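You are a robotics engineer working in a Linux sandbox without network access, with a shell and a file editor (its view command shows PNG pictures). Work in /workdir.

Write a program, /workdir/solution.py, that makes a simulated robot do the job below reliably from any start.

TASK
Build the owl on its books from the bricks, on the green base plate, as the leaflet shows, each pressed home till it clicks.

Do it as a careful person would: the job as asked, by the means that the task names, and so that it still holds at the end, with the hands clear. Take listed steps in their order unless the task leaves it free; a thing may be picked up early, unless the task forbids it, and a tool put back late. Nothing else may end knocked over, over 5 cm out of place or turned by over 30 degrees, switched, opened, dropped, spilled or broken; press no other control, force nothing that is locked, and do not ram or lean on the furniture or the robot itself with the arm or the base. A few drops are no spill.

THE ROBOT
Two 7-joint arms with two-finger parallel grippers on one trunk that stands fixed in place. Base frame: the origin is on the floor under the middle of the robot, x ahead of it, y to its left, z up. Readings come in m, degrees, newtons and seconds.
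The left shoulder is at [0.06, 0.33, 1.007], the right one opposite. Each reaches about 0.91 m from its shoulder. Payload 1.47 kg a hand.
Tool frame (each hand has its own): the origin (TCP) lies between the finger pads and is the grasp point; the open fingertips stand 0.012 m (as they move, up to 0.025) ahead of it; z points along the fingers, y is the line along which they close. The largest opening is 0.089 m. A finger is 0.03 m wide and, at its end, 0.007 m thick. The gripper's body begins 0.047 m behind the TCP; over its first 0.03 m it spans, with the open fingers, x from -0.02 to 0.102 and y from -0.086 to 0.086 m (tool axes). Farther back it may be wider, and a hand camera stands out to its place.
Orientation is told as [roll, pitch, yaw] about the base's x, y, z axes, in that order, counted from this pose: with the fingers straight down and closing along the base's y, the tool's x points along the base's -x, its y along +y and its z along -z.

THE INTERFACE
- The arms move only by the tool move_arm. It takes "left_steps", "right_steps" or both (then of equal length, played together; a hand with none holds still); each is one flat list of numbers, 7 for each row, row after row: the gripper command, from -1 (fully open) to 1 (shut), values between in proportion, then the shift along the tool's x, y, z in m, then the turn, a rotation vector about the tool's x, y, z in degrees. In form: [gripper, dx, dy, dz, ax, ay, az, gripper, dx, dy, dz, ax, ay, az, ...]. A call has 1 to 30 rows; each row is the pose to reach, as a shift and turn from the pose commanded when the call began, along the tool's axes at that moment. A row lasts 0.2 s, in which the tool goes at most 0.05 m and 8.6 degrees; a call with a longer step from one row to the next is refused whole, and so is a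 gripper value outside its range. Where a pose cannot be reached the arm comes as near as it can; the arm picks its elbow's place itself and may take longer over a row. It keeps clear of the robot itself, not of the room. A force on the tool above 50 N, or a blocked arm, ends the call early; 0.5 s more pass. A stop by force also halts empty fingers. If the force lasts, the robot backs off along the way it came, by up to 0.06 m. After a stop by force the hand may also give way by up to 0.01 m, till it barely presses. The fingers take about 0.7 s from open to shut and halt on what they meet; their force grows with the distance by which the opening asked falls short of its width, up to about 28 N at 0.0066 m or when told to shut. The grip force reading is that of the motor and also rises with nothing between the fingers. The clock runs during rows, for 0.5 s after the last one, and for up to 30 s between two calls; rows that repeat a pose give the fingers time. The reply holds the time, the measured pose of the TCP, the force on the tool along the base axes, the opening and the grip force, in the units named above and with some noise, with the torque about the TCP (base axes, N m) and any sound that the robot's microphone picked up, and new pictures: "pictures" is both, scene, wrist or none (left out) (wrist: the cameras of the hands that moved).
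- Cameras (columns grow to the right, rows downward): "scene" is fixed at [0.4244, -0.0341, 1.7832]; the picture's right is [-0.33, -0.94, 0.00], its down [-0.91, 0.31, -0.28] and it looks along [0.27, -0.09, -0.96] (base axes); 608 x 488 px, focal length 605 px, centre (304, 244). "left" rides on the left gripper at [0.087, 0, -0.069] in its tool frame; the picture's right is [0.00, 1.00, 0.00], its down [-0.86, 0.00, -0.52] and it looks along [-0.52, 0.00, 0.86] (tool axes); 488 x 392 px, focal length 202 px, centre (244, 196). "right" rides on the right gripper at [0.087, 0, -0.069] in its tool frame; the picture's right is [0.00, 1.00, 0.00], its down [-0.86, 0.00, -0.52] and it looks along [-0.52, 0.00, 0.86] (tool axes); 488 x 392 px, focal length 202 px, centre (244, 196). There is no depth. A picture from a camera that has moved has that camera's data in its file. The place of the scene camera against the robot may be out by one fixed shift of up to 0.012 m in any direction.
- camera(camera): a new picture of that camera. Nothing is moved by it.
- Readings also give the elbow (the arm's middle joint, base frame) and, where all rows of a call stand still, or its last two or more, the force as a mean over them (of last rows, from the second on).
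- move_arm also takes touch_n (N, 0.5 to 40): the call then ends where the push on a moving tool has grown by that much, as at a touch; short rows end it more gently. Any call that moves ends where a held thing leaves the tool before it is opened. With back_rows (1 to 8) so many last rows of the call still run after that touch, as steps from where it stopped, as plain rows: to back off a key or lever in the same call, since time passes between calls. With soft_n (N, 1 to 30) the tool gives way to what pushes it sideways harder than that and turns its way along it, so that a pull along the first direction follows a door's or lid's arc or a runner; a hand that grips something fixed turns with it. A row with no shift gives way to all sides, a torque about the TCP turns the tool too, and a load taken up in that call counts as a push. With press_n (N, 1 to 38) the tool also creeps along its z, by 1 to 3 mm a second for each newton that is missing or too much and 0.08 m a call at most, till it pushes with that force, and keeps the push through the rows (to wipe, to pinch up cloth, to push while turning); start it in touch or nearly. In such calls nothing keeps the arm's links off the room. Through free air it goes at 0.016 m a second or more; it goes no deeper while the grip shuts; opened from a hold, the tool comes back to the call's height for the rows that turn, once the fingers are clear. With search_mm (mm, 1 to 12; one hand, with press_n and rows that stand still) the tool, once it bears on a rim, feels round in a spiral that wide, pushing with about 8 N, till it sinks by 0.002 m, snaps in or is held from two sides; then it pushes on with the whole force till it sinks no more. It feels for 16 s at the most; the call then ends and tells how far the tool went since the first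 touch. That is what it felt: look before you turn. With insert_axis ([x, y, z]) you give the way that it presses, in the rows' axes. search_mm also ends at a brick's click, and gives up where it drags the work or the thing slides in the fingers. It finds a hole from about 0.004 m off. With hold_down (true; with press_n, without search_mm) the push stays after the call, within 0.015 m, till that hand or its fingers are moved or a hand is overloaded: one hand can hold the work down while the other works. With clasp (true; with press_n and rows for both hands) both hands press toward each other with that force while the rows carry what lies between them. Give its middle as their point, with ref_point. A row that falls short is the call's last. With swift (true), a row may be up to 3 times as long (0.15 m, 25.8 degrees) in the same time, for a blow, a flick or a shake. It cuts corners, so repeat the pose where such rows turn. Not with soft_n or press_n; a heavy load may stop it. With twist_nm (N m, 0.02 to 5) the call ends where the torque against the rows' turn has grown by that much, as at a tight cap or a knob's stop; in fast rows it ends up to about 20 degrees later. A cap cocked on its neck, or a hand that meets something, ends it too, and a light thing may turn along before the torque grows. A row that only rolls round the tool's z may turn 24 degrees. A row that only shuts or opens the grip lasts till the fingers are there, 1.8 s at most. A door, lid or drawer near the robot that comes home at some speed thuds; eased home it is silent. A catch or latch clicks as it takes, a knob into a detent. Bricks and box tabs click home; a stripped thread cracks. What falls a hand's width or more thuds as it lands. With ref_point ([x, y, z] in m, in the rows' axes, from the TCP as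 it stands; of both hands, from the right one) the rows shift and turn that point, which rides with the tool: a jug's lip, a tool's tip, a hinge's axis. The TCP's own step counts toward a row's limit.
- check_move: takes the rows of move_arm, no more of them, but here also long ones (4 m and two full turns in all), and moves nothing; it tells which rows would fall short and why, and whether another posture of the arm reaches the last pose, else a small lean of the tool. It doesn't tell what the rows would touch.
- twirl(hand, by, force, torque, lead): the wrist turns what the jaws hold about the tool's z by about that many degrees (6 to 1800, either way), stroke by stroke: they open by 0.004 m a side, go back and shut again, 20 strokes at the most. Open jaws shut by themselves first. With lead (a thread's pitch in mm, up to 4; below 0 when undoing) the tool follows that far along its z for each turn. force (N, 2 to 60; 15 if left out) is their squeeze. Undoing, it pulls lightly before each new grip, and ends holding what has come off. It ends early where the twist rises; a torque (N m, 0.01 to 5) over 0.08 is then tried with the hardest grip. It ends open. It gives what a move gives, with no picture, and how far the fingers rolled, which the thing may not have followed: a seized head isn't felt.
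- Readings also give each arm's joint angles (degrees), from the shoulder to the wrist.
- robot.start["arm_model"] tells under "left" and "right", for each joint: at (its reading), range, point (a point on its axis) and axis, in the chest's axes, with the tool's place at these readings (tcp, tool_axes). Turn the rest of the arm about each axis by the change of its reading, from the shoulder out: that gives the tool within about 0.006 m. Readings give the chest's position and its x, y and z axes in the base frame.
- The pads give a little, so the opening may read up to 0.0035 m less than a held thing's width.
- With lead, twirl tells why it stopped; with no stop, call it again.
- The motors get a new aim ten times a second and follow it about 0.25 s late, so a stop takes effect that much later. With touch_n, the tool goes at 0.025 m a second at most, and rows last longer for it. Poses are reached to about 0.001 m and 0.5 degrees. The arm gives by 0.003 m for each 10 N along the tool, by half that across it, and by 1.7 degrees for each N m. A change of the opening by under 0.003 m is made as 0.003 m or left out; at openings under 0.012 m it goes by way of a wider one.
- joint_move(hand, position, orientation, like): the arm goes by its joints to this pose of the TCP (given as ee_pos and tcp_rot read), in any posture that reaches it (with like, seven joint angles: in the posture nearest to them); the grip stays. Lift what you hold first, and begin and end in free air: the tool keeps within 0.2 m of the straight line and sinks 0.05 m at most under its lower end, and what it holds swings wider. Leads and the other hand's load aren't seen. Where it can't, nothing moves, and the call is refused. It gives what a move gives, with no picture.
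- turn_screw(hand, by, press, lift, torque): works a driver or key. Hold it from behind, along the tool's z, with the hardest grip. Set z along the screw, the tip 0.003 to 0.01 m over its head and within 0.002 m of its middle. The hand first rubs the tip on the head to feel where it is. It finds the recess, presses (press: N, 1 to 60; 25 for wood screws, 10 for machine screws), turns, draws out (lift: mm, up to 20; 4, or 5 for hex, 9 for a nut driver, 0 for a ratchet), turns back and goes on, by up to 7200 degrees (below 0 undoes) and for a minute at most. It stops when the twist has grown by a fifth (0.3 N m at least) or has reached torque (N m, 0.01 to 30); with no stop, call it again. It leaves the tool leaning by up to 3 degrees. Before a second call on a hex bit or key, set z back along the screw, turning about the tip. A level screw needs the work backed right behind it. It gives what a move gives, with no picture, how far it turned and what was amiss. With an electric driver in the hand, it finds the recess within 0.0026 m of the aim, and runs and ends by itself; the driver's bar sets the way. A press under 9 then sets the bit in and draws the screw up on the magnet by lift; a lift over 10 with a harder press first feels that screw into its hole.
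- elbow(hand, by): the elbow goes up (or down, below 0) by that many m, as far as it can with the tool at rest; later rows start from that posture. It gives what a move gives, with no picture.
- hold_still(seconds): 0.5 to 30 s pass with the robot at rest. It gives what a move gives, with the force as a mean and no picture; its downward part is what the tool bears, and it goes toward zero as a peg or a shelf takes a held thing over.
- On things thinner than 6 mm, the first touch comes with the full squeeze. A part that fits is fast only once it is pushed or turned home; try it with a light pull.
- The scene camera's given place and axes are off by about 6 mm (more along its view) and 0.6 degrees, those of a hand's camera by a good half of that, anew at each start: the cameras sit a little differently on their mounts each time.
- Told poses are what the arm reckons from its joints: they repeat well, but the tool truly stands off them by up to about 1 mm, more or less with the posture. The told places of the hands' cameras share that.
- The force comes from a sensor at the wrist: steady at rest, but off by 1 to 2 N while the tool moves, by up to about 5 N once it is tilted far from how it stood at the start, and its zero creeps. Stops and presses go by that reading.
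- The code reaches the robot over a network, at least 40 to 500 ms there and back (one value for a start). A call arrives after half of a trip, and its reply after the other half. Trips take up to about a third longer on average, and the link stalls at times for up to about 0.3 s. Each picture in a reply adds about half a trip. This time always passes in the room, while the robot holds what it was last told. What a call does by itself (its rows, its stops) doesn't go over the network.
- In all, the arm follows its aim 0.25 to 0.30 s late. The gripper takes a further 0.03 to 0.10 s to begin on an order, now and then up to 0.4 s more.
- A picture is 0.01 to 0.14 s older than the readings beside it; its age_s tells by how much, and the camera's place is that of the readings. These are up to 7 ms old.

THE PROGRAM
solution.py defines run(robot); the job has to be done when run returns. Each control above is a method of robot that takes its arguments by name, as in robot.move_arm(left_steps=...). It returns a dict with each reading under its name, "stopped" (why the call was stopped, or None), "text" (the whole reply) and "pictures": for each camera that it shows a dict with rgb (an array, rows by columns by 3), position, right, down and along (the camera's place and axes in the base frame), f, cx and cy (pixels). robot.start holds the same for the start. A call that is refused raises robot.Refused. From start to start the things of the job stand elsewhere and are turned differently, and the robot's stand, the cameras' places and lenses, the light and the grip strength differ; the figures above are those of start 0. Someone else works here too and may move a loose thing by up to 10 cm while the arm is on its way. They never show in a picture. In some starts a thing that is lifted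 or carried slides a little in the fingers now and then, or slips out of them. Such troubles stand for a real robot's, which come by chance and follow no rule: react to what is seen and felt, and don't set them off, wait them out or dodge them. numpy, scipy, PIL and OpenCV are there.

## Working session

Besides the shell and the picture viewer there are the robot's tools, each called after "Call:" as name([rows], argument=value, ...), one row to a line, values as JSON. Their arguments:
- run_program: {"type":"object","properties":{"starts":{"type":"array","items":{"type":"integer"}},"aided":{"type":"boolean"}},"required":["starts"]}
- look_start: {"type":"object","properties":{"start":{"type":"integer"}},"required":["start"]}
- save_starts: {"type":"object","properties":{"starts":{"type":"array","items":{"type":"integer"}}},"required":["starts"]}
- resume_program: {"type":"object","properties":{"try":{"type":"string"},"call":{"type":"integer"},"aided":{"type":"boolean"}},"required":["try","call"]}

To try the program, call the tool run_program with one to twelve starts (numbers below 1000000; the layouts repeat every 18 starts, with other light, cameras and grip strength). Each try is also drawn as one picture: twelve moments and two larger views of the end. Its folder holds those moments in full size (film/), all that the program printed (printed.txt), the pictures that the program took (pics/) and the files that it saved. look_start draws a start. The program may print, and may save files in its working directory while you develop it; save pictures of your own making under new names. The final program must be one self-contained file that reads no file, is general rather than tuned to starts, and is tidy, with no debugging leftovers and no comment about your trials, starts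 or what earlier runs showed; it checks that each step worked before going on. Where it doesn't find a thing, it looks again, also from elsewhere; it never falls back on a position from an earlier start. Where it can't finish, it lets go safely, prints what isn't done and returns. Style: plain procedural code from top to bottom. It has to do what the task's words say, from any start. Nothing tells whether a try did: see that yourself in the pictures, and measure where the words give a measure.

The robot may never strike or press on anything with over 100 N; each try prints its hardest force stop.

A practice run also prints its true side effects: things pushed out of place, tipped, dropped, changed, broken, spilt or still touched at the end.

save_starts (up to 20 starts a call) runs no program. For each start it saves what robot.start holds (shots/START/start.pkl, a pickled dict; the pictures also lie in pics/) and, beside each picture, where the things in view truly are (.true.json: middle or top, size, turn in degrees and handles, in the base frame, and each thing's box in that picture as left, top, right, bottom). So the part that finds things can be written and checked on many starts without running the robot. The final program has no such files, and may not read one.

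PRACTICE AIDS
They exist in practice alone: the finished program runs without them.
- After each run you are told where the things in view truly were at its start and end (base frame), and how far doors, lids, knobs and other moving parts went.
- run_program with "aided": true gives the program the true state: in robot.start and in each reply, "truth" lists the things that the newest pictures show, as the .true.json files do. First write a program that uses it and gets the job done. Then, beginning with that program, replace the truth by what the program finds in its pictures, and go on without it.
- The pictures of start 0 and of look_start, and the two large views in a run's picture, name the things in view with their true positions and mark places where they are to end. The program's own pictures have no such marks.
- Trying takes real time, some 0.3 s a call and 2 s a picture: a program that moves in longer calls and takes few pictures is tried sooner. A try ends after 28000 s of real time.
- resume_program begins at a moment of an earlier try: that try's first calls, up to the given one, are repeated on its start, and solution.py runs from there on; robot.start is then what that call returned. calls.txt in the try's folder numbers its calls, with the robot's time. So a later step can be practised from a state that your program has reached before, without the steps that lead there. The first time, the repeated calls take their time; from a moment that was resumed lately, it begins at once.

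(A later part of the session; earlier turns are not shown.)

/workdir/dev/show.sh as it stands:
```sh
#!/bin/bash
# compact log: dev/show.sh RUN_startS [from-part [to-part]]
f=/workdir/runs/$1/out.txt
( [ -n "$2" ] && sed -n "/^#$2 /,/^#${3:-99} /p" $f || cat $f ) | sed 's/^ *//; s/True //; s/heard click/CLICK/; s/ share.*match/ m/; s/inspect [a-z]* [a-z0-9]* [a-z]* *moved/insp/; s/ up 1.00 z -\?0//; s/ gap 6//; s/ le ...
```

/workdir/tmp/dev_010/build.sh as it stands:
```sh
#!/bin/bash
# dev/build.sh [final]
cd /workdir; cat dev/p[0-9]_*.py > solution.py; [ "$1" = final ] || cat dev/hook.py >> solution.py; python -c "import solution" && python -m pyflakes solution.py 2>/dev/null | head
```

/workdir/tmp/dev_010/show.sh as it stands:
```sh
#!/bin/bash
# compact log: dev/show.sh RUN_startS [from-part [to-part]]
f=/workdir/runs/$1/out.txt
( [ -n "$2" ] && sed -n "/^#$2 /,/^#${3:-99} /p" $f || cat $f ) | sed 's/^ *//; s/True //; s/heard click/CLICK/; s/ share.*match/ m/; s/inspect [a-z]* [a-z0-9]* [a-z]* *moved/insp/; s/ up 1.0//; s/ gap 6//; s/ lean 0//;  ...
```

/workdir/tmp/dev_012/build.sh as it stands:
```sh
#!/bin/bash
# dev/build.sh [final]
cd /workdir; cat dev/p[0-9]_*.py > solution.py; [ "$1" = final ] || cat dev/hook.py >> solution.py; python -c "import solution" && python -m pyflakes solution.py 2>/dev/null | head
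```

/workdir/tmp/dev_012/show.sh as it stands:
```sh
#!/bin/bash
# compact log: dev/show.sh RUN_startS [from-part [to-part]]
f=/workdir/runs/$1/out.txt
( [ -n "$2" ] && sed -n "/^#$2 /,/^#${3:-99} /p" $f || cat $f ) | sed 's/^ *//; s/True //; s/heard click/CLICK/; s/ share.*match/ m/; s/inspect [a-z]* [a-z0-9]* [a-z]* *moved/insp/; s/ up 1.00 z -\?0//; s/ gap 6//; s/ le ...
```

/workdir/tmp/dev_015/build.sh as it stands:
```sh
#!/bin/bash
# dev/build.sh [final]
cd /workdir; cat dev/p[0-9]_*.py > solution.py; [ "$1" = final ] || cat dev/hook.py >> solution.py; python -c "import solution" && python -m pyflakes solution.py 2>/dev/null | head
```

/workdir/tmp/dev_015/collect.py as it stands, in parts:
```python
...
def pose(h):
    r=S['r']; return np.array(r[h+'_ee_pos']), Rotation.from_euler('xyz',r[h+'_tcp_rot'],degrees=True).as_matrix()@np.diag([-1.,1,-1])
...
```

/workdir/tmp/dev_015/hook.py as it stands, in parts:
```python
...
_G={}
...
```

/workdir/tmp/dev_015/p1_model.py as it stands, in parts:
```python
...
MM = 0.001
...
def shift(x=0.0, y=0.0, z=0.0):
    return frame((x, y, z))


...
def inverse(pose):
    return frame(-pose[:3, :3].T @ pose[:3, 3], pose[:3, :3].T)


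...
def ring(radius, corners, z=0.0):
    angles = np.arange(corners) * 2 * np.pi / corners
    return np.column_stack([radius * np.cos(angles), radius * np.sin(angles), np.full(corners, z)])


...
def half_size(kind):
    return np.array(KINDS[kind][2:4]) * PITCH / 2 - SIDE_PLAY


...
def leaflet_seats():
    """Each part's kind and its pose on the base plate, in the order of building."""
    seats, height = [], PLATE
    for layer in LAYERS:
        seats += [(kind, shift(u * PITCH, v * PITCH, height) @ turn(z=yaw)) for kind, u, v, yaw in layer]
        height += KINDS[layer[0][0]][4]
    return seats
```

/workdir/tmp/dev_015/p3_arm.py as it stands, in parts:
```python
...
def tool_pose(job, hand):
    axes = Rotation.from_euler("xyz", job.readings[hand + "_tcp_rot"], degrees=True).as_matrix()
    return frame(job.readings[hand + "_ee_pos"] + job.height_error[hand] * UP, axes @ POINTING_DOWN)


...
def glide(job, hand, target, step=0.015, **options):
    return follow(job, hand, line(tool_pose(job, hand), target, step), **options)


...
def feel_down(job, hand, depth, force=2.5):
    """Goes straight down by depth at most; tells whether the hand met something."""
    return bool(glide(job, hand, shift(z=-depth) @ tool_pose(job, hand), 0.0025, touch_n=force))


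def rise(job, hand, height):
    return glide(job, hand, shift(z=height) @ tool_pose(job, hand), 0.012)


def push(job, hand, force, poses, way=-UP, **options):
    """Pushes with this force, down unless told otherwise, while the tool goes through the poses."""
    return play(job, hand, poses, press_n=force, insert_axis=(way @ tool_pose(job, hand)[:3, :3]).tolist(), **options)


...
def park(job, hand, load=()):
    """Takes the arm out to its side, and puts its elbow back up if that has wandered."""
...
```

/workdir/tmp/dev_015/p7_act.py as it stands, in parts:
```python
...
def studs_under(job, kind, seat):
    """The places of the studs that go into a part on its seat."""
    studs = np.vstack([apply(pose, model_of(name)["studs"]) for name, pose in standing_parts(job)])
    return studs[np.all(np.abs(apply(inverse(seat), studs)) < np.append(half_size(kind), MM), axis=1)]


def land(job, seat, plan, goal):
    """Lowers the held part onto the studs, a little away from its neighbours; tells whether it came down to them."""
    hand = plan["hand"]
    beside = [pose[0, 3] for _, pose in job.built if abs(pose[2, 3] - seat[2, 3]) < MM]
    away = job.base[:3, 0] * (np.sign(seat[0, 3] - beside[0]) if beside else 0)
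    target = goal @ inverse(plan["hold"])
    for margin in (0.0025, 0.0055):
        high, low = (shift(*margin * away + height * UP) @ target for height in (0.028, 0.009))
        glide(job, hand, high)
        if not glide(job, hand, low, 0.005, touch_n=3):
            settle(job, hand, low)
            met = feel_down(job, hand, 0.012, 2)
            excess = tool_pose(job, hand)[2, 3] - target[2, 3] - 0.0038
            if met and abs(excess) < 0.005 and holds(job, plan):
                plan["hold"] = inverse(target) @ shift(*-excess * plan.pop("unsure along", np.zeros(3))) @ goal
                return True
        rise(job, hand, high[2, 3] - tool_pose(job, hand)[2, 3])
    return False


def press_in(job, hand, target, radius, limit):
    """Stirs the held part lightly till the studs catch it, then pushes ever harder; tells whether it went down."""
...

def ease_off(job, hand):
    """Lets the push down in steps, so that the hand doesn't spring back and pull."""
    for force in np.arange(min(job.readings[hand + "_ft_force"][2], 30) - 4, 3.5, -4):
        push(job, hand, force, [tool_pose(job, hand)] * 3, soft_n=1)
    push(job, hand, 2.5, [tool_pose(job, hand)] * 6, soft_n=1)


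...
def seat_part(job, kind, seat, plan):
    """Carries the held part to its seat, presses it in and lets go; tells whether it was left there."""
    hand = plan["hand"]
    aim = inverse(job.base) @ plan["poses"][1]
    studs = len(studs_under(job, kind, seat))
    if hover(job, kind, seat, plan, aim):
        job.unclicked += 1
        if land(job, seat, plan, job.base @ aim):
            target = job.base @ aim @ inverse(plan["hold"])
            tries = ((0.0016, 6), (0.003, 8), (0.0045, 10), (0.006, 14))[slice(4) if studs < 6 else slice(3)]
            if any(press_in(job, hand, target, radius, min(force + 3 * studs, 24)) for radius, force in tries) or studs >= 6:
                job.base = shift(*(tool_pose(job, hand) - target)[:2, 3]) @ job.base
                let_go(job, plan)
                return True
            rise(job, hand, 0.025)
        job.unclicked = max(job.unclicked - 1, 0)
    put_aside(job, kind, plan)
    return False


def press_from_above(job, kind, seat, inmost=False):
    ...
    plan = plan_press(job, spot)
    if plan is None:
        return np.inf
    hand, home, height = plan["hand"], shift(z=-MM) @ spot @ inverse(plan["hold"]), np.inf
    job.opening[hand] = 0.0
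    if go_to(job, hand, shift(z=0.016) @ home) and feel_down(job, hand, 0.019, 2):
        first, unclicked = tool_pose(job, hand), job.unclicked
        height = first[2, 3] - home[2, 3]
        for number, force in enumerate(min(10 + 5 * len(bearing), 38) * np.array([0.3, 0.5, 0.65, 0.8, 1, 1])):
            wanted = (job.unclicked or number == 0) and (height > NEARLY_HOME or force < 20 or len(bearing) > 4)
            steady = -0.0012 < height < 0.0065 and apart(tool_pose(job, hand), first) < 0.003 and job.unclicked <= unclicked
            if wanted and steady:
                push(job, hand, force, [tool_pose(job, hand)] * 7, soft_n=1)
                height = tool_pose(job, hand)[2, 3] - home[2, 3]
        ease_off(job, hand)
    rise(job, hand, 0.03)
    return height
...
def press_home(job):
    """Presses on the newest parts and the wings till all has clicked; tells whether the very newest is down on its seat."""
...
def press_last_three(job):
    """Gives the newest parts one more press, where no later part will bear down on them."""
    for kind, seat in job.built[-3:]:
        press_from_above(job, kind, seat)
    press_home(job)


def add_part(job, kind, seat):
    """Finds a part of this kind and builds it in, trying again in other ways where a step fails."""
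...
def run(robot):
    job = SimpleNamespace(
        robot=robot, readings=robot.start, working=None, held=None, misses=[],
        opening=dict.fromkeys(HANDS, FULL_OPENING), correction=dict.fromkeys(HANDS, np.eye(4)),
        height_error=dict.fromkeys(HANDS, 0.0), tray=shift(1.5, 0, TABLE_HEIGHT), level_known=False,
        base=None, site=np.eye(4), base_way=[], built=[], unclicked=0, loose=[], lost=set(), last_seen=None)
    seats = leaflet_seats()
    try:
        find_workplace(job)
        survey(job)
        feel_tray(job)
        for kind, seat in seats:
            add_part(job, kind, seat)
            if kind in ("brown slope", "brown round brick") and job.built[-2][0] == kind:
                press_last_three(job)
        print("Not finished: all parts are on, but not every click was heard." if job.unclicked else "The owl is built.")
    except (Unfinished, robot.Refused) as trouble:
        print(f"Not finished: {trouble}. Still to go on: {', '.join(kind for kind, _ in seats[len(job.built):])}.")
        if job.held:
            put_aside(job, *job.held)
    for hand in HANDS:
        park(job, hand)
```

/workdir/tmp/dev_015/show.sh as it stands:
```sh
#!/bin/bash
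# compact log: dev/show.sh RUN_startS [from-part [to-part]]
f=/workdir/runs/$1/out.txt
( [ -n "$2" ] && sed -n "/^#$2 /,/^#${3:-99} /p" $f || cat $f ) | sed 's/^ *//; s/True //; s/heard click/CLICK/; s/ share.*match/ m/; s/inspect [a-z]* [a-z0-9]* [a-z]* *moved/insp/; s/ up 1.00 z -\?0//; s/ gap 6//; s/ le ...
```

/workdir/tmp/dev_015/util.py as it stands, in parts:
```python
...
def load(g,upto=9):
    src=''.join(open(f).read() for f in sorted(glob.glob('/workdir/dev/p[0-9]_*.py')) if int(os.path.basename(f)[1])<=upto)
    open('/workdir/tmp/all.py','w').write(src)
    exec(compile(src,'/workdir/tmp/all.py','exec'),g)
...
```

```bash
cd /workdir && dev/show.sh 015_start106 17 | cut -c1-4200; dev/show.sh 015_start103 7 13 | cut -c1-2500;  dev/show.sh 015_start103 18 | cut -c1-1500
```

```text
#17 brown 2x4 plate call 485 t 3367 | pic 52 | insp 0.8 m 0.53 left lean 16 tw -10 w 63 cost 7.6/8.6 seats False rel 16 at [0.829, 0.2] | take 63.6 [-0. 0.1 0.1] -0.8 | CARRY_ASIDE  | jm | pic 53 | insp 0.9 m 0.39 right tw -9 w 63 cost 1.2/2.5 at [0.596, -0.176] | take 63.6 [0. 0.6 0.3] -1.3 | pic 54 | hold 0.284 [-0.3 -0.1 -0.3] [ 0. -0. 0.] | sight 0.414 1.0 [-0.4 0.5 -0. 0. 0. -0.1] | push 4 [ 0.1 -0.3 4. ] [ 0.3 -0.2 3.1] 3 | push 13.2  3.0 12 | push 19.2  0.5 17 | CLICK | push 24.0  -0.7 24 | 
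#18 brown round brick call 528 t 3693 | pic 55 | insp 1.0 m 0.65 left lean 16 tw -3 w 15 cost 2.4/3.2 at [0.812, 0.134] | take 15.6 [-0. -0. -0.] -0.7 | pic 56 | hold 0.471 [-0.5 -0. -0.5] [ 0. -0. -0.] | sight 0.342 0.997 [ 0. 0.5 -0. 0. 0. 0.4] | CLICK | push 3.0 [-0.4 -0.2 3.2] [-0. -0.6 0.3] 3 | 
#19 brown round brick call 546 t 3787 | pic 57 | insp 1.6 m 0.41 left lean 8 tw 29 w 15 cost 2.0/2.9 at [0.609, 0.367] | take 15.6 [-0. 0.3 -0. ] -0.4 | pic 58 | hold 0.407 [-0.2 -0. -0.2] [-0. -0. -0.] | sight 0.415 0.998 [ 0.3 -0.6 -0. 0. 0. -0.3] | push 3.0 [3.1 1. 4.6] [-0.1 0.3 4.2] 3 | push 4.95  4.2 5 | push 7.2  4.2 8 | push 9.0  4.1 9 | push 9.0  4.1 9 | heard pop, click, click, pop, click, pop, click, pop in press_in push | push 3.667  [0.1 0.9 0.4] 3 | push 6.05  0.2 6 | push 8.8  0.2 9 | push 11.0  0.1 11 | push 11.0  0.1 11 | TOP PRESS brown round brick 1 | TOP PRESS brown round brick 1 | TOP PRESS brown round brick 1 | push 4.5  -0.3 4 | push 7.5  -0.4 6 | push 9.75  -0.6 9 | push 12.0  -0.5 13 | push 15.0  -0.6 15 | heard pop in press_from_above push | push 15.0  -0.8 13 | TOP PRESS brown 2x4 plate 2 | CLICK | push 11.4  0.9 12 | push 19.0  0.5 18 | TOP PRESS brown slope 1 | WING 1 left lean 20 tw -47 w 0 gap 0 cost 0.8/1.0 seats False at [0.63, 0.047] | push 3 [ 0.4 -0.2 -3.5] [ 1. -0.3 -3.5] 4 | push 5  -3.5 4 | push 7  -3.6 7 | push 9  -3.7 8 | push 11  -3.8 10 | push 13  -4.0 10 | TOP PRESS brown slope 1 | WING 1 right lean -20 tw -84 w 0 gap 0 cost 0.8/1.3 seats False at [0.675, -0.065] | push 3 [ 0.5 -0.3 -3.9] [-0.1 -0.8 -3.8] 3 | push 5  -4.0 4 | push 7  -4.0 6 | push 9  -4.1 8 | push 11  -4.5 10 | push 13  -4.5 11 | TOP PRESS brown round brick 1 | push 4.5  -0.5 6 | push 7.5  -0.8 7 | push 9.75  -0.8 10 | push 12.0  -0.9 10 | push 15.0  -1.0 16 | push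 15.0  -1.1 15 | heard pop in ease_off push | TOP PRESS brown round brick 2 | CLICK | push 4.5  -0.3 4 | push 7.5  -0.6 7 | push 9.75  -0.7 9 | push 12.0  -0.8 12 | push 15.0  -0.9 15 | push 15.0  -0.9 15 | heard pop in ease_off push | TOP PRESS brown 2x4 plate 2 | CLICK | push 11.4  -0.4 11 | push 19.0  -0.5 18 | push 24.7  -0.5 24 | push 30.4  -0.6 30 | push 38.0  -0.6 38 | push 38.0  -0.6 38 | TOP PRESS brown slope 1 | WING 1 left lean 20 tw -47 w 0 gap 0 cost 0.8/1.0 seats False at [0.63, 0.047] | push 3 [ 0.4 0.5 -3.7] [ 1. 0.1 -3.6] 4 | push 5  -3.6 3 | push 7  -3.7 6 | push 9  -3.9 8 | push 11  -3.9 10 | push 13  -4.2 11 | TOP PRESS brown slope 1 | WING 1 right lean -20 tw -84 w 0 gap 0 cost 0.8/1.3 seats False at [0.675, -0.065] | push 3 [ 0.1 -0.2 -3.6] [-0.1 -0.3 -3.6] 3 | push 5  -3.6 4 | push 7  -3.7 6 | push 9  -3.9 8 | push 11  -4.0 9 | push 13  -4.3 11 | TOP PRESS brown 2x4 plate 1 | push 11.4  -0.4 11 | push 19.0  -0.5 18 | push 24.7  -0.6 25 | push 30.4  -0.8 30 | push 38.0  -0.9 38 | push 38.0  -1.0 37 | TOP PRESS brown round brick 1 | push 4.5  -0.7 4 | push 7.5  -0.8 8 | push 9.75  -0.9 9 | push 12.0  -0.9 12 | push 15.0  -1.0 13 | push 15.0  -1.0 15 | heard pop in ease_off push | TOP PRESS brown round brick 2 | CLICK | push 4.5  -0.1 4 | push 7.5  -0.7 7 | push 9.75  -0.9 8 | push 12.0  -0.8 11 | push 15.0  -0.9 15 | push 15.0  -0.9 15 | heard pop in ease_off push | CLICK | TOP PRESS brown round brick 1 | push 4.5  -0.9 4 | push 7.5  -0.9 7 | push 9.75  -1.0 10 | push 12.0  -1.0 12 | push 15.0  -1.1 15 | push 15.0  -1.1 14 | heard pop in ease_off push | CLICK | TOP PRESS brown round brick 1 | push 4.5  -0.9 4 | push 7.5  -0.9 8 | push 9.75  -1.0 11 | heard pop in press_from_above push | push 12.0  -1.0 12 | TOP PRESS brown round brick 2 | CLICK | push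 4.5  -0.3 4 | push 7.5  -0.4 7 | push 9.75  -0.9 9 | push 12.0  -0.9 12 | push 15.0  -1.0 15 | push 15.0  -1.0 15 | TOP PRESS brown 2x4 plate 1 | push 11.4  -0.4 11 | push 19.0  -0.5 18 | push 24.7  -0.5 24 | push 30.4  -0.6 30 | push 38.0  -0.7 37 | push 38.0  -0.7 38 | TOP PRESS brown slope 1 | WING 1 left lean 20 tw -47 w 0 gap 0 cost 0.8/1.0 seats False at [0.63, 0.047] | push 3 [-0.4 0.2 -4.7] [-0.2 -0.5 -4.8] 2 | push 5  -4.9 4 | push 7  -5.0 6 | push 9  -5.0 8 | push 11  -5.1 9 | push 13  -5.4 10 | TOP PRESS brown slope 1 | WING 1 right lean -20 tw -84 w 0 gap 0 cost 0.8/1.3 seats False at [0.675, -0.065] | push 3 [ 0.3 0. -3.2] [-0.1 -0.1 -3.2] 3 | push 5  -3.2 4 | push 7  -3.3 5 | push 9  -3.4 8 | push 11  -3.6 11 | push 13  -3.7 12 | TOP PRESS brown round brick 1 | push 4.5  -0.6 5 | push 7.5  -0.9 8 | push 9.75  -0.9 10 | push 12.0  -1.0 13 | push 15.0  -1.0 14 | push 15.0  
END built 20 unclicked 1 calls 874 t 5156 | 

#7 white 2x2 brick call 181 t 1399 | pic 23 | insp 0.6 m 0.39 right tw -15 w 31 cost 0.6/0.7 at [0.553, -0.154] | take 31.7 [-0. -0.6 0. ] 0.3 | pic 24 | hold 0.325 [0. 0. 0.] [-0. -0. 0.] | sight 0.316 0.967 [ 0.4 0.1 -0. 0. 0. -0.4] | push 4 [ 0.4 -0.2 3.4] [-0. -0.3 2.9] 3 | push 9.9  2.9 10 | CLICK | push 14.4  -0.0 14 | heard pop in ease_off push | TOP PRESS white 2x2 brick 1 | push 9.0  0.2 9 | CLICK | push 15.0  -0.1 14 | 
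#8 brown 2x2 brick call 209 t 1586 | pic 25 | insp 0.2 m 0.46 right tw 86 w 31 cost 0.9/1.3 at [0.496, -0.227] | take 31.7 [-0. 0.3 0. ] -0.1 | pic 26 | hold 0.314 [ 0. -0.1 0. ] [0. 0. 0.] | sight 0.322 0.984 [ 1.7 0.7 -0. 0. 0. 0.1] | push 4.0 [2.9 0.1 4. ] [-0.5 -0.7 0.7] 3 | CLICK | push 6.6  -0.1 6 | 
#9 brown 2x2 brick call 226 t 1706 | pic 27 | insp 0.9 m 0.45 right tw 41 w 31 cost 0.9/1.1 at [0.548, -0.305] | take 31.7 [ 0. -0.3 0. ] 0.1 | pic 28 | hold 0.342 [-0. -0.2 -0. ] [-0. 0. -0.] | sight 0.381 0.973 [ 0. 0.1 -0. 0. 0. -0.1] | push 4.0 [-2.6 0.1 4.3] [ 0.7 -1.2 0.4] 3 | CLICK | push 6.6  0.0 7 | 
#10 white 2x2 brick call 243 t 1820 | pic 29 | insp 1.1 m 0.45 right tw -23 w 31 cost 1.8/1.9 at [0.492, -0.284] | take 31.7 [-0. -0.5 0. ] 0.0 | heard pop in travel travel | pic 30 | hold 0.27 [-0. -0. 2.5] [ 0. 0. -0.] | sight 0.435 0.98 [-0.2 0.4 -0. 0. 0. -0.3] | push 4 [-1.1 -0.3 3.8] [0.1 0.6 3.8] 3 | push 9.9  3.5 8 | push 14.4  2.3 13 | push 18.0  2.3 17 | push 18.0  2.2 19 | push 4 [-0.6 -0.3 2.4] [-0.8 -0. 1. ] 3 | push 11.0  -1.3 7 | push 16.0  -1.8 15 | CLICK | push 20.0  -1.8 19 | push 20.0  -1.9 21 | TOP PRESS white 2x2 brick 1 | push 9.0  -0.3 9 | push 15.0  -0.3 15 | push 19.5  -0.4 20 | TOP PRESS white 2x2 brick 1 | push 9.0  -0.1 9 | push 15.0  -0.1 14 | push 19.5  -0.2 19 | TOP PRESS brown 2x2 brick 1 | TOP PRESS brown 2x2 brick 1 | TOP PRESS white 2x2 brick 1 | push 9.0  -0.0 9 | push 15.0  -0.0 14 | push 19.5  -0.1 19 | TOP PRESS brown 2x2 brick 1 | TOP PRESS brown 2x2 brick 1 | 
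#11 brown slope UNCLICKED call 307 t 2357 | pic 31 | insp 1.1 m 0.45 right tw 60 w 31 cost 0.9/1.2 at [0.501, 0.157] | take 31.7 [-0. -0.9 0. ] 0.1 | pic 32 | hold 0.324 [-0. 0.3 3.7] [-0. 0. 0.] | sight 0.234 0.984 [ 0.9 0.6 -0. 0. 0. -1.5] | CLICK | push 4 [ 2.2 -0.6 3.8] [-0.2 0.5 2.1] 4 | push 9.9  2.1 10 | push 14.4  2.0 12 | push 18.0  1.8 18 | push 18.0  1.8 18 | heard pop in press_in push | push 4 [-0.7 -0. 1.9] [-0.3 -1.6 0.1] 3 | push 11.0  -0.4 10 | push 16.0  -1.9 16 | CLICK, click in press_in push | push 20.0  -2.5 20 | 
#12 brown slope call 339 t 2673 | pic 33 | insp 1.7 m 0.45 left tw -85 w 31 cost 0.9/1.3 at [0.562, 0.372] | take 31.7 [-0. 0.2 0. ] 0.5 | pic 34 | hold 0.373 [ 0.4 -0.4 0.4] [-0. 0. -0.] | sight 0.43 1.0 [-1. -0.6 -0. 0. 0. -0.2] | heard pop in press_in push | push 4 [ 2.4 -0.7 4.1] [-0.6 0.9 3.1] 5 | push 9.9  2.9 8 | CLICK | push 14.4  0.1 14 | push 18.0  -0.1 18 | push 18.0  -0.2 18 | TOP PRESS brown slope 1 | push 9.0  -0.4 8 | push 15.0  -0.5 15 | push 19.5  -0.5 20 | TOP PRESS brown slope 1 | push 9.0  -0.2 8 | push 15.0  -0.3 14 | push 19.5  -0.3 18 | TOP PRESS brown slope 1 | CLICK | push 9.0  -0.5 8 | top white 2x2 brick 0 | push 9.0  -0.5 9 | top brown slope 0 | push 9.0  -0.3 8 | top brown slope 0 | push 9.0  -0.4 8 | 
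#13 orange 2x3 plate call 407 t 3280 | 

#18 brown round brick call 527 t 4059 | pic 45 | insp 1.9 m 0.53 right tw -1 w 15 cost 0.8/0.8 at [0.459, 0.102] | take 15.7 [-0. 0.3 0. ] 0.0 | pic 46 | hold 0.424 [-0.6 -0. -0.5] [-0. -0. 0.] | sight 0.455 0.999 [ 0.5 -0.4 -0. 0. 0. -0.1] | push 3.0 [-0. 0.1 4.6] [0.7 0.3 4.5] 2 | push 4.95  4.5 4 | push 7.2  4.5 6 | push 9.0  4.5 8 | push 9.0  4.5 7 | push 3.667  [-0. -0.3 4.4] 3 | push 6.05  4.4 6 | push 8.8  4.4 8 | push 11.0  4.3 10 | push 11.0  4.3 11 | heard pop, click in press_in push | push 4 [-0.7 -0.2 4.4] [0. 0.4 4.1] 3 | push 7.15  3.9 6 | push 10.4  3.8 10 | push 13.0  3.7 13 | push 13.0  3.7 13 | heard pop, click, pop, click, click, pop, click in press_in push | push 4 [0.2 0.4 3.8] [ 1.1 -3.2 0.8] 3 | 
#19 brown round brick call 565 t 4262 | pic 47 | insp 1.8 m 0.52 left tw -7 w 15 cost 1.4/1.4 at [0.411, 0.379] | take 15.7 [-0. 0. -0.] 0.5 | pic 48 | hold 0.394 [-0.2 -0.1 -0.2] [-0. -0. -0.] | sight 0.491 1.0 [-0.8 -2.4 -0. 0. 0. -3. ] | push 3.0 [1.1 1.8 5. ] [-0.2 0.2 3.4] 3 | CLICK | push 4.95  0.9 3 | top brown 2x4 plate 0 | push 11.4  -0.4 12 | top brown round brick 0 | push 4.5  -0.3 3 | top brown round brick 0 | push 4.5  -0.4 4 | jm | 
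END built 20 unclicked 0 calls 602 t 4386 | 
```

View /workdir/runs/015_start106/film.png

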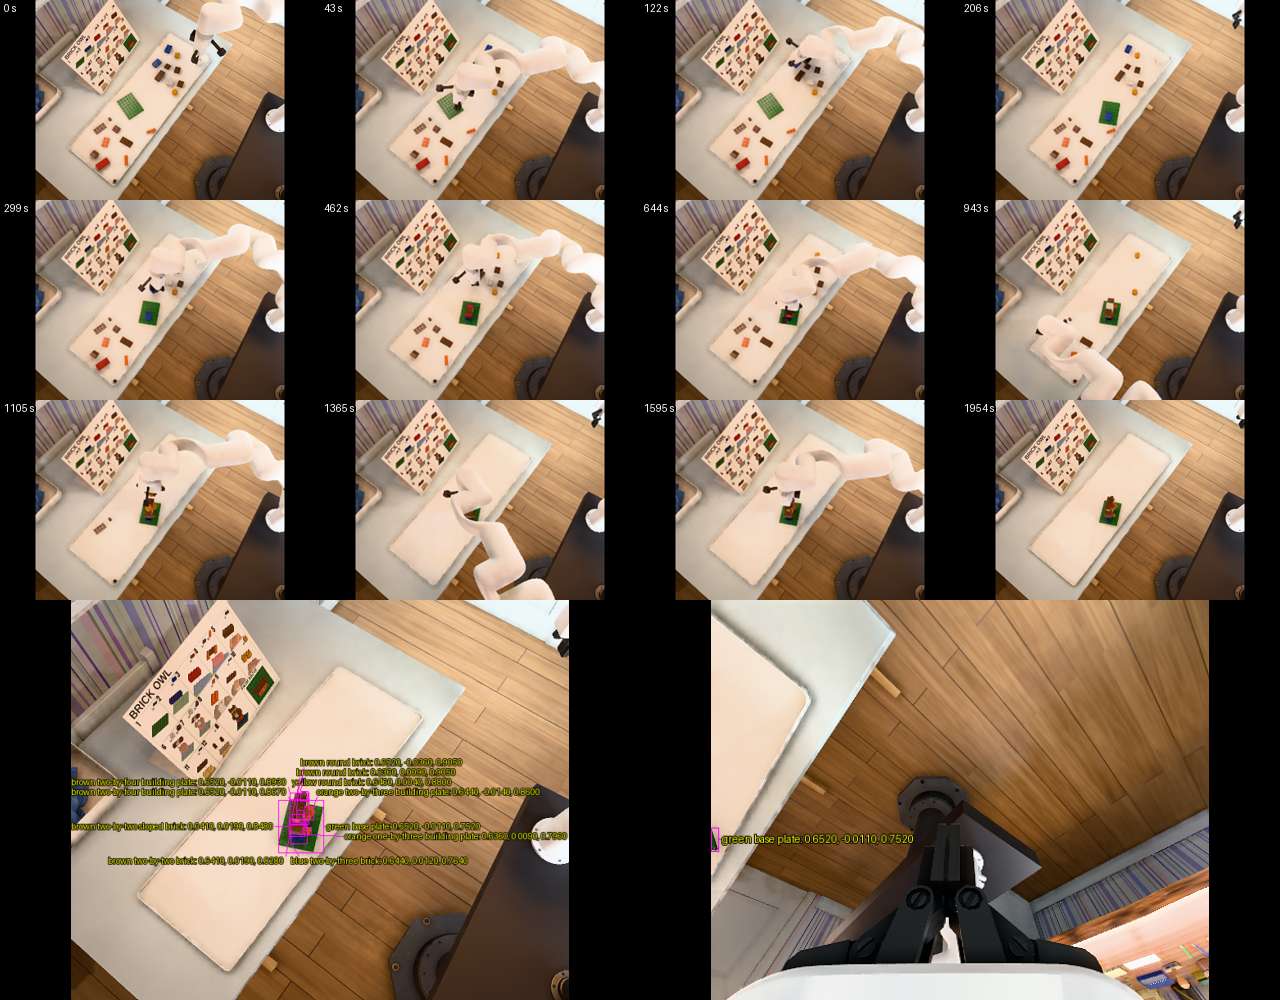

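```bash
cd /workdir && ls runs/015_start106; grep -h "heard" runs/0*/out.txt | sed 's/ in .*//' | awk -F, '{print NF}' | sort -n | uniq -c; sed -n 558,570p runs/015_start106/calls.txt | cut -c1-250; python - <<'E'
import pickle
L=pickle.load(open('/workdir/runs/015_start106/log.pkl','rb'))
print(L[-1]['read'].keys())
E
grep -h "heard" runs/0*/out.txt | awk -F, 'NF>3'; cat dev/resume.py
```

```text
calls.txt
film
film.png
log.pkl
out.txt
pics
printed.txt
solution.py
states.pkl
   1047 1
     41 2
      3 3
      2 4
      1 7
      1 8
      1 9
558 1300.5 s move_arm
559 1302.0 s move_arm
560 1307.7 s move_arm
561 1309.5 s move_arm
562 1311.4 s move_arm
563 1313.2 s move_arm
564 1315.1 s move_arm
565 1316.3 s move_arm
566 1318.2 s move_arm
567 1323.8 s move_arm
568 1325.7 s move_arm
569 1327.5 s move_arm
570 1329.4 s move_arm
dict_keys(['stopped', 'clock', 'left_ee_pos', 'left_tcp_rot', 'left_ft_force', 'left_mean force', 'left_torque', 'left_width', 'left_gripper_force', 'left_joint angles', 'left_elbow', 'right_ee_pos', 'right_tcp_rot', 'right_ft_force', 'right_mean force', 'right_torque', 'right_width', 'right_gripper_force', 'right_joint angles', 'right_elbow', "left joints allow a turn about the tool's z of", 'chest position', 'chest axes'])
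heard pop, click, pop, pop in park travel
heard pop, click, click, pop in go_to park
heard pop, pop, pop, pop, pop, pop, pop, pop, thud in park travel
heard pop, click, pop, click, click, pop, click in press_in push
heard pop, click, click, pop, click, pop, click, pop in press_in push
# python dev/resume.py RUN_startS CALL body.py : builds a solution.py that restores job at that add_part call and runs body (default: go on building)
import sys,pickle,base64,os
os.system('/workdir/dev/build.sh'); S=pickle.load(open(f'/workdir/runs/{sys.argv[1]}/states.pkl','rb'))
body=open(sys.argv[3]).read() if len(sys.argv)>3 and not sys.argv[3].isdigit() else f"for kind,seat in leaflet_seats()[len(job.built):][:{sys.argv[3] if len(sys.argv)>3 else 20}]: add_part(job,kind,seat)"
code=f'''def _run(robot):
    import base64
    job=SimpleNamespace(robot=robot,readings=robot.start,**dict(dict(unheard=0),**pickle.loads(base64.b64decode({base64.b64encode(S[int(sys.argv[2])])!r})))); _J[0]=job; _N[0]={sys.argv[2]}
'''+''.join('    '+l+'\n' for l in body.splitlines())
s=open('/workdir/solution.py').read(); open('/workdir/solution.py','w').write(s.replace('#RESUME\n',code))
```

```bash
cd /workdir; cat > tmp/tries.py <<'E'
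import sys,glob,re,collections
cnt=collections.defaultdict(list)
for pat in sys.argv[1:]:
  for d in sorted(glob.glob(f'runs/{pat}')):
    t=open(d+'/out.txt').read()
    for m in re.finditer(r'^#(\d+) (.*?)(?=^#|^END)',t,re.S|re.M):
        n=int(m[1]); body=m[2].split('sight')[-1]; body=re.split(r'TOP PRESS|\ntop',body)[0]
        ps=re.findall(r'push ([\d.]+) +(\[.*?\])? ?(\[.*?\]|[-\d.]+)',body)
        st=[i for i,p in enumerate(ps) if float(p[0])<=4]
        cnt[n].append(len(st))
        if len(st)>1: print(d[5:],n,'land',ps[0][1],' | '.join(f"{ps[i][2]}>{ps[j-1][2] if j-1>i else ''}" for i,j in zip(st,st[1:]+[len(ps)])),re.findall(r'hold \S+ (\[.*?\])',m[2])[-1])
print({n:(sum(c>1 for c in v),len(v)) for n,v in cnt.items()})
E
python tmp/tries.py '012*' | cut -c1-200; python tmp/tries.py '014*' '015*' | cut -c1-260
```

```text
012_start47 9 land [2.8 0.5 6.2] [-0.6 -0.3 2.9]>2.2 | [-0.5 -0.3 2.1]>1.9 | [ 0.7 -0.3 2.3]>1.1 [0.5 0.1 0.5]
{0: (0, 12), 1: (0, 12), 2: (0, 12), 3: (0, 12), 4: (0, 12), 5: (0, 12), 6: (0, 12), 7: (0, 12), 8: (0, 12), 9: (1, 12), 10: (0, 12), 11: (0, 12), 12: (0, 12), 13: (0, 12), 14: (0, 12), 15: (0, 12), 1
014_start87 17 land [0.4 0. 4.9] [ 0.4 -0.4 4.5]>4.5 | [-1.6 0. 3.1]>-0.1 [-0.2 -0.3 -0.2]
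015_start103 10 land [-1.1 -0.3 3.8] [0.1 0.6 3.8]>2.2 | [-0.8 -0. 1. ]>-1.9 [-0. -0. 2.5]
015_start103 11 land [ 2.2 -0.6 3.8] [-0.2 0.5 2.1]>1.8 | [-0.3 -1.6 0.1]>-2.5 [-0. 0.3 3.7]
015_start103 14 land [-0.1 0. 4.1] [0.8 0.3 4.4]>3.5 | [-0.3 -1.3 2. ]>-0.6 [-0.3 -0. -0.3]
015_start103 18 land [-0. 0.1 4.6] [0.7 0.3 4.5]>4.5 | 3>4.3 | [0. 0.4 4.1]>3.7 | [ 1.1 -3.2 0.8]> [-0.6 -0. -0.5]
015_start104 11 land [-2.2 -0. 6.4] [-0.1 -1.1 4.7]>2.3 | [-0.1 1.3 1.9]>1.7 [0.7 0. 0.6]
015_start106 19 land [3.1 1. 4.6] [-0.1 0.3 4.2]>4.1 | 3>0.1 [-0.2 -0. -0.2]
015_start97 2 land [ 0.1 -0.5 3.5] [-1. 0.6 2.8]>2.0 | [-1.1 0.3 2. ]>-0.2 [ 0.2 -0.5 0.2]
015_start97 5 land [2.6 0.6 3.6] [ 0.2 -0.9 3.4]>3.4 | [-1.6 -0.3 0.2]>-0.3 [-0.2 -0. -0.3]
015_start99 12 land [2.6 0.3 3.7] [0.8 0.1 3.8]>3.5 | [-0.4 -1.9 2. ]>-0.7 [0. 0.1 0. ]
{0: (0, 20), 1: (0, 20), 2: (1, 20), 3: (0, 20), 4: (0, 19), 5: (1, 19), 6: (0, 19), 7: (0, 18), 8: (0, 17), 9: (0, 17), 10: (1, 16), 11: (2, 16), 12: (1, 16), 13: (0, 16), 14: (1, 16), 15: (0, 16), 16: (0, 16), 17: (1, 16), 18: (1, 16), 19: (1, 16)}
```

```bash
cd /workdir && cat > tmp/body.py <<'E'
print(robot.start['text'][:60], '...', [l for l in robot.start['text'].splitlines() if 'heard' in l or 'sound' in l])
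job.opening['left']=0.0
start=tool_pose(job,'left')
for radius in (0.003,0.004,0.005):
    rows=np.arange(1,31)
    stir=radius*np.minimum(1,4*np.sin(np.pi*rows/30))*np.exp(2j*np.pi*rows/5)
    push(job,'left',3.7,[shift(p.real,p.imag)@start for p in stir]); print(radius,job.readings.get('heard'))
E
python dev/resume.py 015_start106 546 tmp/body.py
```

```text
(no output)
```

Call:
resume_program(try="015_start106", call=567)

```text
start 106: the program ran to its end; ended at 1324 s after 0 calls; force stops 0; side effects: owl is still touched; picture: runs/016_start106/film.png
truly, at the start (base frame, m): green base plate middle [0.767, 0.013, 0.752], turned 157.0 degrees; blue two-by-three brick middle [0.783, -0.283, 0.758], turned 78.0 degrees; blue two-by-three brick middle [0.777, -0.402, 0.758], turned -82.0 degrees; red two-by-four brick middle [0.706, 0.334, 0.758], turned 68.0 degrees; orange one-by-three building plate middle [0.62, 0.26, 0.752], turned 127.0 degrees; brown two-by-two building plate middle [0.721, -0.3, 0.752], turned 89.0 degrees; orange one-by-three building plate middle [0.596, 0.072, 0.752], turned -128.0 degrees; brown two-by-four brick middle [0.724, -0.223, 0.758], turned -93.0 degrees; brown two-by-two brick middle [0.6, -0.24, 0.758], turned -79.0 degrees; white two-by-two brick middle [0.582, -0.42, 0.758], turned -138.0 degrees; brown two-by-two brick middle [0.659, -0.307, 0.758], turned 105.0 degrees; brown two-by-two sloped brick middle [0.769, 0.319, 0.758], turned -91.0 degrees; white two-by-two brick middle [0.654, -0.215, 0.758], turned 105.0 degrees; brown two-by-two sloped brick middle [0.753, 0.159, 0.758], turned 86.0 degrees; orange two-by-three building plate middle [0.76, 0.241, 0.752], turned -70.0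 degrees; brown two-by-four building plate middle [0.672, 0.185, 0.752], turned -178.0 degrees
truly, at the end (base frame, m): green base plate middle [0.652, -0.01, 0.752], turned 111.0 degrees; red two-by-four brick middle [0.652, -0.01, 0.784], turned -69.0 degrees; orange one-by-three building plate middle [0.636, 0.01, 0.797], turned -159.0 degrees; brown two-by-two sloped brick middle [0.663, -0.04, 0.848], turned -69.0 degrees; brown two-by-two sloped brick middle [0.641, 0.021, 0.848], turned 111.0 degrees; orange two-by-three building plate middle [0.645, -0.012, 0.861], turned -159.0 degrees; brown two-by-four building plate middle [0.652, -0.009, 0.867], turned -69.0 degrees; brown two-by-four building plate middle [0.652, -0.009, 0.893], turned -69.0 degrees; brown round brick middle [0.636, 0.01, 0.906], turned 136.0 degrees; brown round brick middle [0.653, -0.034, 0.906], turned -74.0 degrees; brick tray middle [0.716, -0.061, 0.747], turned -95.0 degrees; brick owl leaflet middle [1.045, -0.161, 0.874], turned -86.0 degrees
clock: 1323.8
left_ee_pos: [0.6537, -0.033, 0.9304]
left_tcp ... ['heard: pop, click, click, pop, click, pop, click, pop']
CRASH y('    push',F,m if F in(3,4) else '',_rel(job,h) if F<=4 else _rel(job,h)[2],round(job.readings[h+'_ft_force'][2])))
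                                 ~~~~^^^^^^^
  File "solution.py", line 1906, in _rel
    def _rel(job,h): return ((tool_pose(job,h)-_G['t'])[:3,3]@tool_axes(heading_of(tool_pose(job,h)))*[1e3,1e3,-1e3]).round(1)
                                               ~~^^^^^
KeyError: 't'
```

```bash
cd /workdir && cat > tmp/body.py <<'E'
job.opening['left']=0.0
start=tool_pose(job,'left'); _G['t']=start
for radius in (0.002,0.003,0.004,0.005):
    rows=np.arange(1,31)
    stir=radius*np.minimum(1,4*np.sin(np.pi*rows/30))*np.exp(2j*np.pi*rows/5)
    push(job,'left',3.7,[shift(p.real,p.imag)@start for p in stir]); print(radius,job.readings.get('heard'))
E
python dev/resume.py 015_start106 546 tmp/body.py
```

```text
(no output)
```

Call:
resume_program(try="015_start106", call=567)

```text
start 106: the program ran to its end; ended at 1351 s after 4 calls; force stops 0; side effects: owl is still touched; picture: runs/017_start106/film.png
truly, at the start (base frame, m): green base plate middle [0.767, 0.013, 0.752], turned 157.0 degrees; blue two-by-three brick middle [0.783, -0.283, 0.758], turned 78.0 degrees; blue two-by-three brick middle [0.777, -0.402, 0.758], turned -82.0 degrees; red two-by-four brick middle [0.706, 0.334, 0.758], turned 68.0 degrees; orange one-by-three building plate middle [0.62, 0.26, 0.752], turned 127.0 degrees; brown two-by-two building plate middle [0.721, -0.3, 0.752], turned 89.0 degrees; orange one-by-three building plate middle [0.596, 0.072, 0.752], turned -128.0 degrees; brown two-by-four brick middle [0.724, -0.223, 0.758], turned -93.0 degrees; brown two-by-two brick middle [0.6, -0.24, 0.758], turned -79.0 degrees; white two-by-two brick middle [0.582, -0.42, 0.758], turned -138.0 degrees; brown two-by-two brick middle [0.659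, -0.307, 0.758], turned 105.0 degrees; brown two-by-two sloped brick middle [0.769, 0.319, 0.758], turned -91.0 degrees; white two-by-two brick middle [0.654, -0.215, 0.758], turned 105.0 degrees; brown two-by-two sloped brick middle [0.753, 0.159, 0.758], turned 86.0 degrees; orange two-by-three building plate middle [0.76, 0.241, 0.752], turned -70.0 degrees; brown two-by-four building plate middle [0.672, 0.185, 0.752], turned -178.0 degrees
truly, at the end (base frame, m): green base plate middle [0.656, -0.015, 0.754], turned 111.0 degrees; blue two-by-three brick middle [0.664, -0.037, 0.767], turned 111.0 degrees; red two-by-four brick middle [0.655, -0.014, 0.786], turned -69.0 degrees; orange one-by-three building plate middle [0.639, 0.006, 0.798], turned -159.0 degrees; orange one-by-three building plate middle [0.656, -0.039, 0.8], turned 21.0 degrees; brown two-by-four brick middle [0.655, -0.013, 0.811], turned -69.0 degrees; brown two-by-two brick middle [0.643, 0.017, 0.829], turned 21.0 degrees; white two-by-two brick middle [0.655, -0.012, 0.831], turned 21.0 degrees; brown two-by-two brick middle [0.666, -0.043, 0.832], turned -159.0 degrees; brown two-by-two sloped brick middle [0.666, -0.042, 0.851], turned -69.0 degrees; white two-by-two brick middle [0.654, -0.012, 0.85], turned -159.0 degrees; brown two-by-two sloped brick middle [0.643, 0.018, 0.849], turned 111.0 degrees; brown two-by-four building plate middle [0.654, -0.011, 0.869], turned -69.0 degrees; yellow round brick middle [0.66, -0.025, 0.883], turned 111.0 degrees; brown two-by-four building plate middle [0.654, -0.01, 0.895], turned -69.0 degrees; brown round brick middle [0.654, -0.034, 0.909], turned -74.0 degrees
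0.002 None
0.003 pop, click
0.004 pop, click
0.005 pop
```

```bash
cd /workdir && cat > tmp/e.py <<'E'
import sys; sys.path.insert(0,'dev'); from sub import *
sub('''def land(job, seat, plan, goal):
    """Lowers the held part onto the studs, a little away from its neighbours; tells whether it came down to them."""
    hand = plan["hand"]
    beside = [pose[0, 3] for _, pose in job.built if abs(pose[2, 3] - seat[2, 3]) < MM]
''','''def land(job, kind, seat, plan, goal):
    """Lowers the held part onto the studs, a little away from its neighbour; tells whether it came down to them."""
    hand = plan["hand"]
    beside = [pose[0, 3] for name, pose in job.built
              if abs(pose[2, 3] - seat[2, 3]) < MM and abs(pose[0, 3] - seat[0, 3]) < (half_size(name) + half_size(kind))[0] + MM]
''')
sub('''def ease_off(job, hand):''','''def work_in(job, hand, target, studs):
    """Presses the landed part in, or else lifts it and tries a little aside; tells whether the studs have it.

    A part with many studs may need a harder push than the grip passes on; it gets that from above afterwards.
    """
    limits = np.minimum(3 * studs + np.array([6, 8, 11]), 24)
    if press_in(job, hand, target, 0.002, limits[0]) or press_in(job, hand, target, 0.003, limits[1]):
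        return True
    if studs >= 6 and (tool_pose(job, hand) - target)[2, 3] < 0.003:
        return True
    for offset in ring(0.002, 5):
        spot = shift(*offset) @ target
        rise(job, hand, 0.003)
        glide(job, hand, shift(z=0.007) @ spot)
        if feel_down(job, hand, 0.008, 2) and press_in(job, hand, spot, 0.0013, limits[2]):
            return True
    return False


def ease_off(job, hand):''')
sub('''        if land(job, seat, plan, job.base @ aim):
            target = job.base @ aim @ inverse(plan["hold"])
            tries = ((0.0016, 6), (0.003, 8), (0.0045, 10), (0.006, 14))[slice(4) if studs < 6 else slice(3)]
            if any(press_in(job, hand, target, radius, min(force + 3 * studs, 24)) for radius, force in tries) or studs >= 6:
''','''        if land(job, kind, seat, plan, job.base @ aim):
            target = job.base @ aim @ inverse(plan["hold"])
            if work_in(job, hand, target, len(studs_under(job, kind, seat))):
''')
sub('''    studs = len(studs_under(job, kind, seat))
    if hover''','''    if hover''')
sub('''min(10 + 5 * len(bearing), 38) * np''','''np.interp(len(bearing), (1, 2, 6), (10, 20, 38)) * np''')
sub('''        print("Not finished: all parts are on, but''','''        park(job, job.working)
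        press_home(job)
        print("Not finished: all parts are on, but''')
E
python tmp/e.py; dev/build.sh
cat > tmp/body.py <<'E'
global land
_land=land
errs=[(0.0032,0.0),(0.0,-0.0032)]
def land(job,kind,seat,plan,goal):
    e=shift(*errs.pop(0)) if errs else np.eye(4); job.base=e@job.base
    return _land(job,kind,seat,plan,e@goal)
for kind,seat in leaflet_seats()[len(job.built):]: add_part(job,kind,seat)
press_last_three(job); park(job,job.working); press_home(job)
E
python dev/resume.py 015_start103 527 tmp/body.py; dev/show.sh 015_start101 15 17 | cut -c1-2500
```

```text
#15 yellow round brick call 405 t 3585 | pic 43 | insp 1.4 m 0.43 left tw -21 w 31 cost 0.0/0.1 at [0.622, -0.06] | take 31.6 [ 0. -1. -0.] -0.2 | pic 44 | hold 0.285 [0. 0.1 0. ] [ 0. -0. -0.1] | sight 0.346 0.997 [-0. -0.2 -0. 0. 0. -0.3] | push 4 [-0. -0.2 3. ] [ 0.3 -1. 2.8] 4 | push 9.9  2.4 9 | CLICK | push 14.4  -0.1 14 | 
#16 yellow round brick call 424 t 3742 | pic 45 | pic 46 | insp 3.3 up 1.00 z -5 m 0.41 right tw -74 w 31 cost 0.0/0.2 seats False rel 0 at [0.605, -0.294] | jm | take 31.6 [-0. 0.4 0. ] 0.6 | CARRY_ASIDE  | pic 47 | insp 2.2 m 0.40 right tw -5 w 31 cost 0.0/0.2 at [0.646, -0.257] | take 31.6 [-0. 0.6 0. ] 1.0 | pic 48 | hold 0.203 [ 0.2 -0.1 0.2] [-0. 0. -0.2] | sight 0.304 0.988 [ 1.2 1. -0. 0. 0. 0.3] | push 4 [-3.1 0.3 4.8] [ 0.5 -0.2 3.4] 3 | push 9.9  3.2 10 | CLICK | push 14.4  0.5 14 | 
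#17 brown 2x4 plate call 459 t 3911 | 
```

Call:
resume_program(try="015_start103", call=527)

```text
start 103: the program ran to its end; ended at 2090 s after 397 calls; force stops 0; side effects: none; picture: runs/018_start103/film.png
truly, at the start (base frame, m): green base plate middle [0.564, -0.001, 0.759], turned -97.0 degrees; blue two-by-three brick middle [0.563, -0.23, 0.765], turned 95.0 degrees; blue two-by-three brick middle [0.517, -0.411, 0.765], turned 17.0 degrees; red two-by-four brick middle [0.499, 0.35, 0.765], turned -84.0 degrees; orange one-by-three building plate middle [0.435, 0.219, 0.759], turned -82.0 degrees; brown two-by-two building plate middle [0.688, -0.22, 0.759], turned 64.0 degrees; orange one-by-three building plate middle [0.43, 0.305, 0.759], turned -85.0 degrees; brown two-by-four brick middle [0.618, -0.146, 0.765], turned 162.0 degrees; brown two-by-two brick middle [0.496, -0.229, 0.765], turned 99.0 degrees; white two-by-two brick middle [0.483, -0.282, 0.765], turned -16.0 degrees; brown two-by-two brick middle [0.55, -0.303, 0.765], turned 134.0 degrees; brown two-by-two sloped brick middle [0.561, 0.374, 0.765], turned -80.0 degrees; white two-by-two brick middle [0.554, -0.154, 0.765], turned -85.0 degrees; brown two-by-two sloped brick middle [0.502, 0.155, 0.765], turned 108.0 degrees; orange two-by-three building plate middle [0.632, 0.168, 0.759], turned 133.0 degrees; brown two-by-four building plate middle [0.507, 0.253, 0.759], turned -81.0 degrees
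truly, at the end (base frame, m): green base plate middle [0.545, 0.004, 0.759], turned -98.0 degrees; blue two-by-three brick middle [0.549, 0.028, 0.771], turned 82.0 degrees; blue two-by-three brick middle [0.542, -0.02, 0.771], turned 82.0 degrees; red two-by-four brick middle [0.545, 0.004, 0.791], turned -98.0 degrees; orange one-by-three building plate middle [0.541, 0.029, 0.804], turned -8.0 degrees; orange one-by-three building plate middle [0.534, -0.018, 0.803], turned 172.0 degrees; brown two-by-four brick middle [0.546, 0.004, 0.816], turned -98.0 degrees; brown two-by-two brick middle [0.55, 0.036, 0.836], turned 82.0 degrees; white two-by-two brick middle [0.546, 0.004, 0.855], turned 82.0 degrees; brown two-by-two brick middle [0.541, -0.027, 0.836], turned 172.0 degrees; brown two-by-two sloped brick middle [0.541, -0.028, 0.855], turned -98.0 degrees; white two-by-two brick middle [0.546, 0.004, 0.836], turned -8.0 degrees; brown two-by-two sloped brick middle [0.55, 0.036, 0.855], turned 82.0 degrees; orange two-by-three building plate middle [0.538, 0.005, 0.868], turned -8.0 degrees; brown two-by-four building plate middle [0.546, 0.004, 0.874], turned -98.0 degrees; yellow round brick middle [0.543, -0.012, 0.887], turned -8.0 degrees
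```

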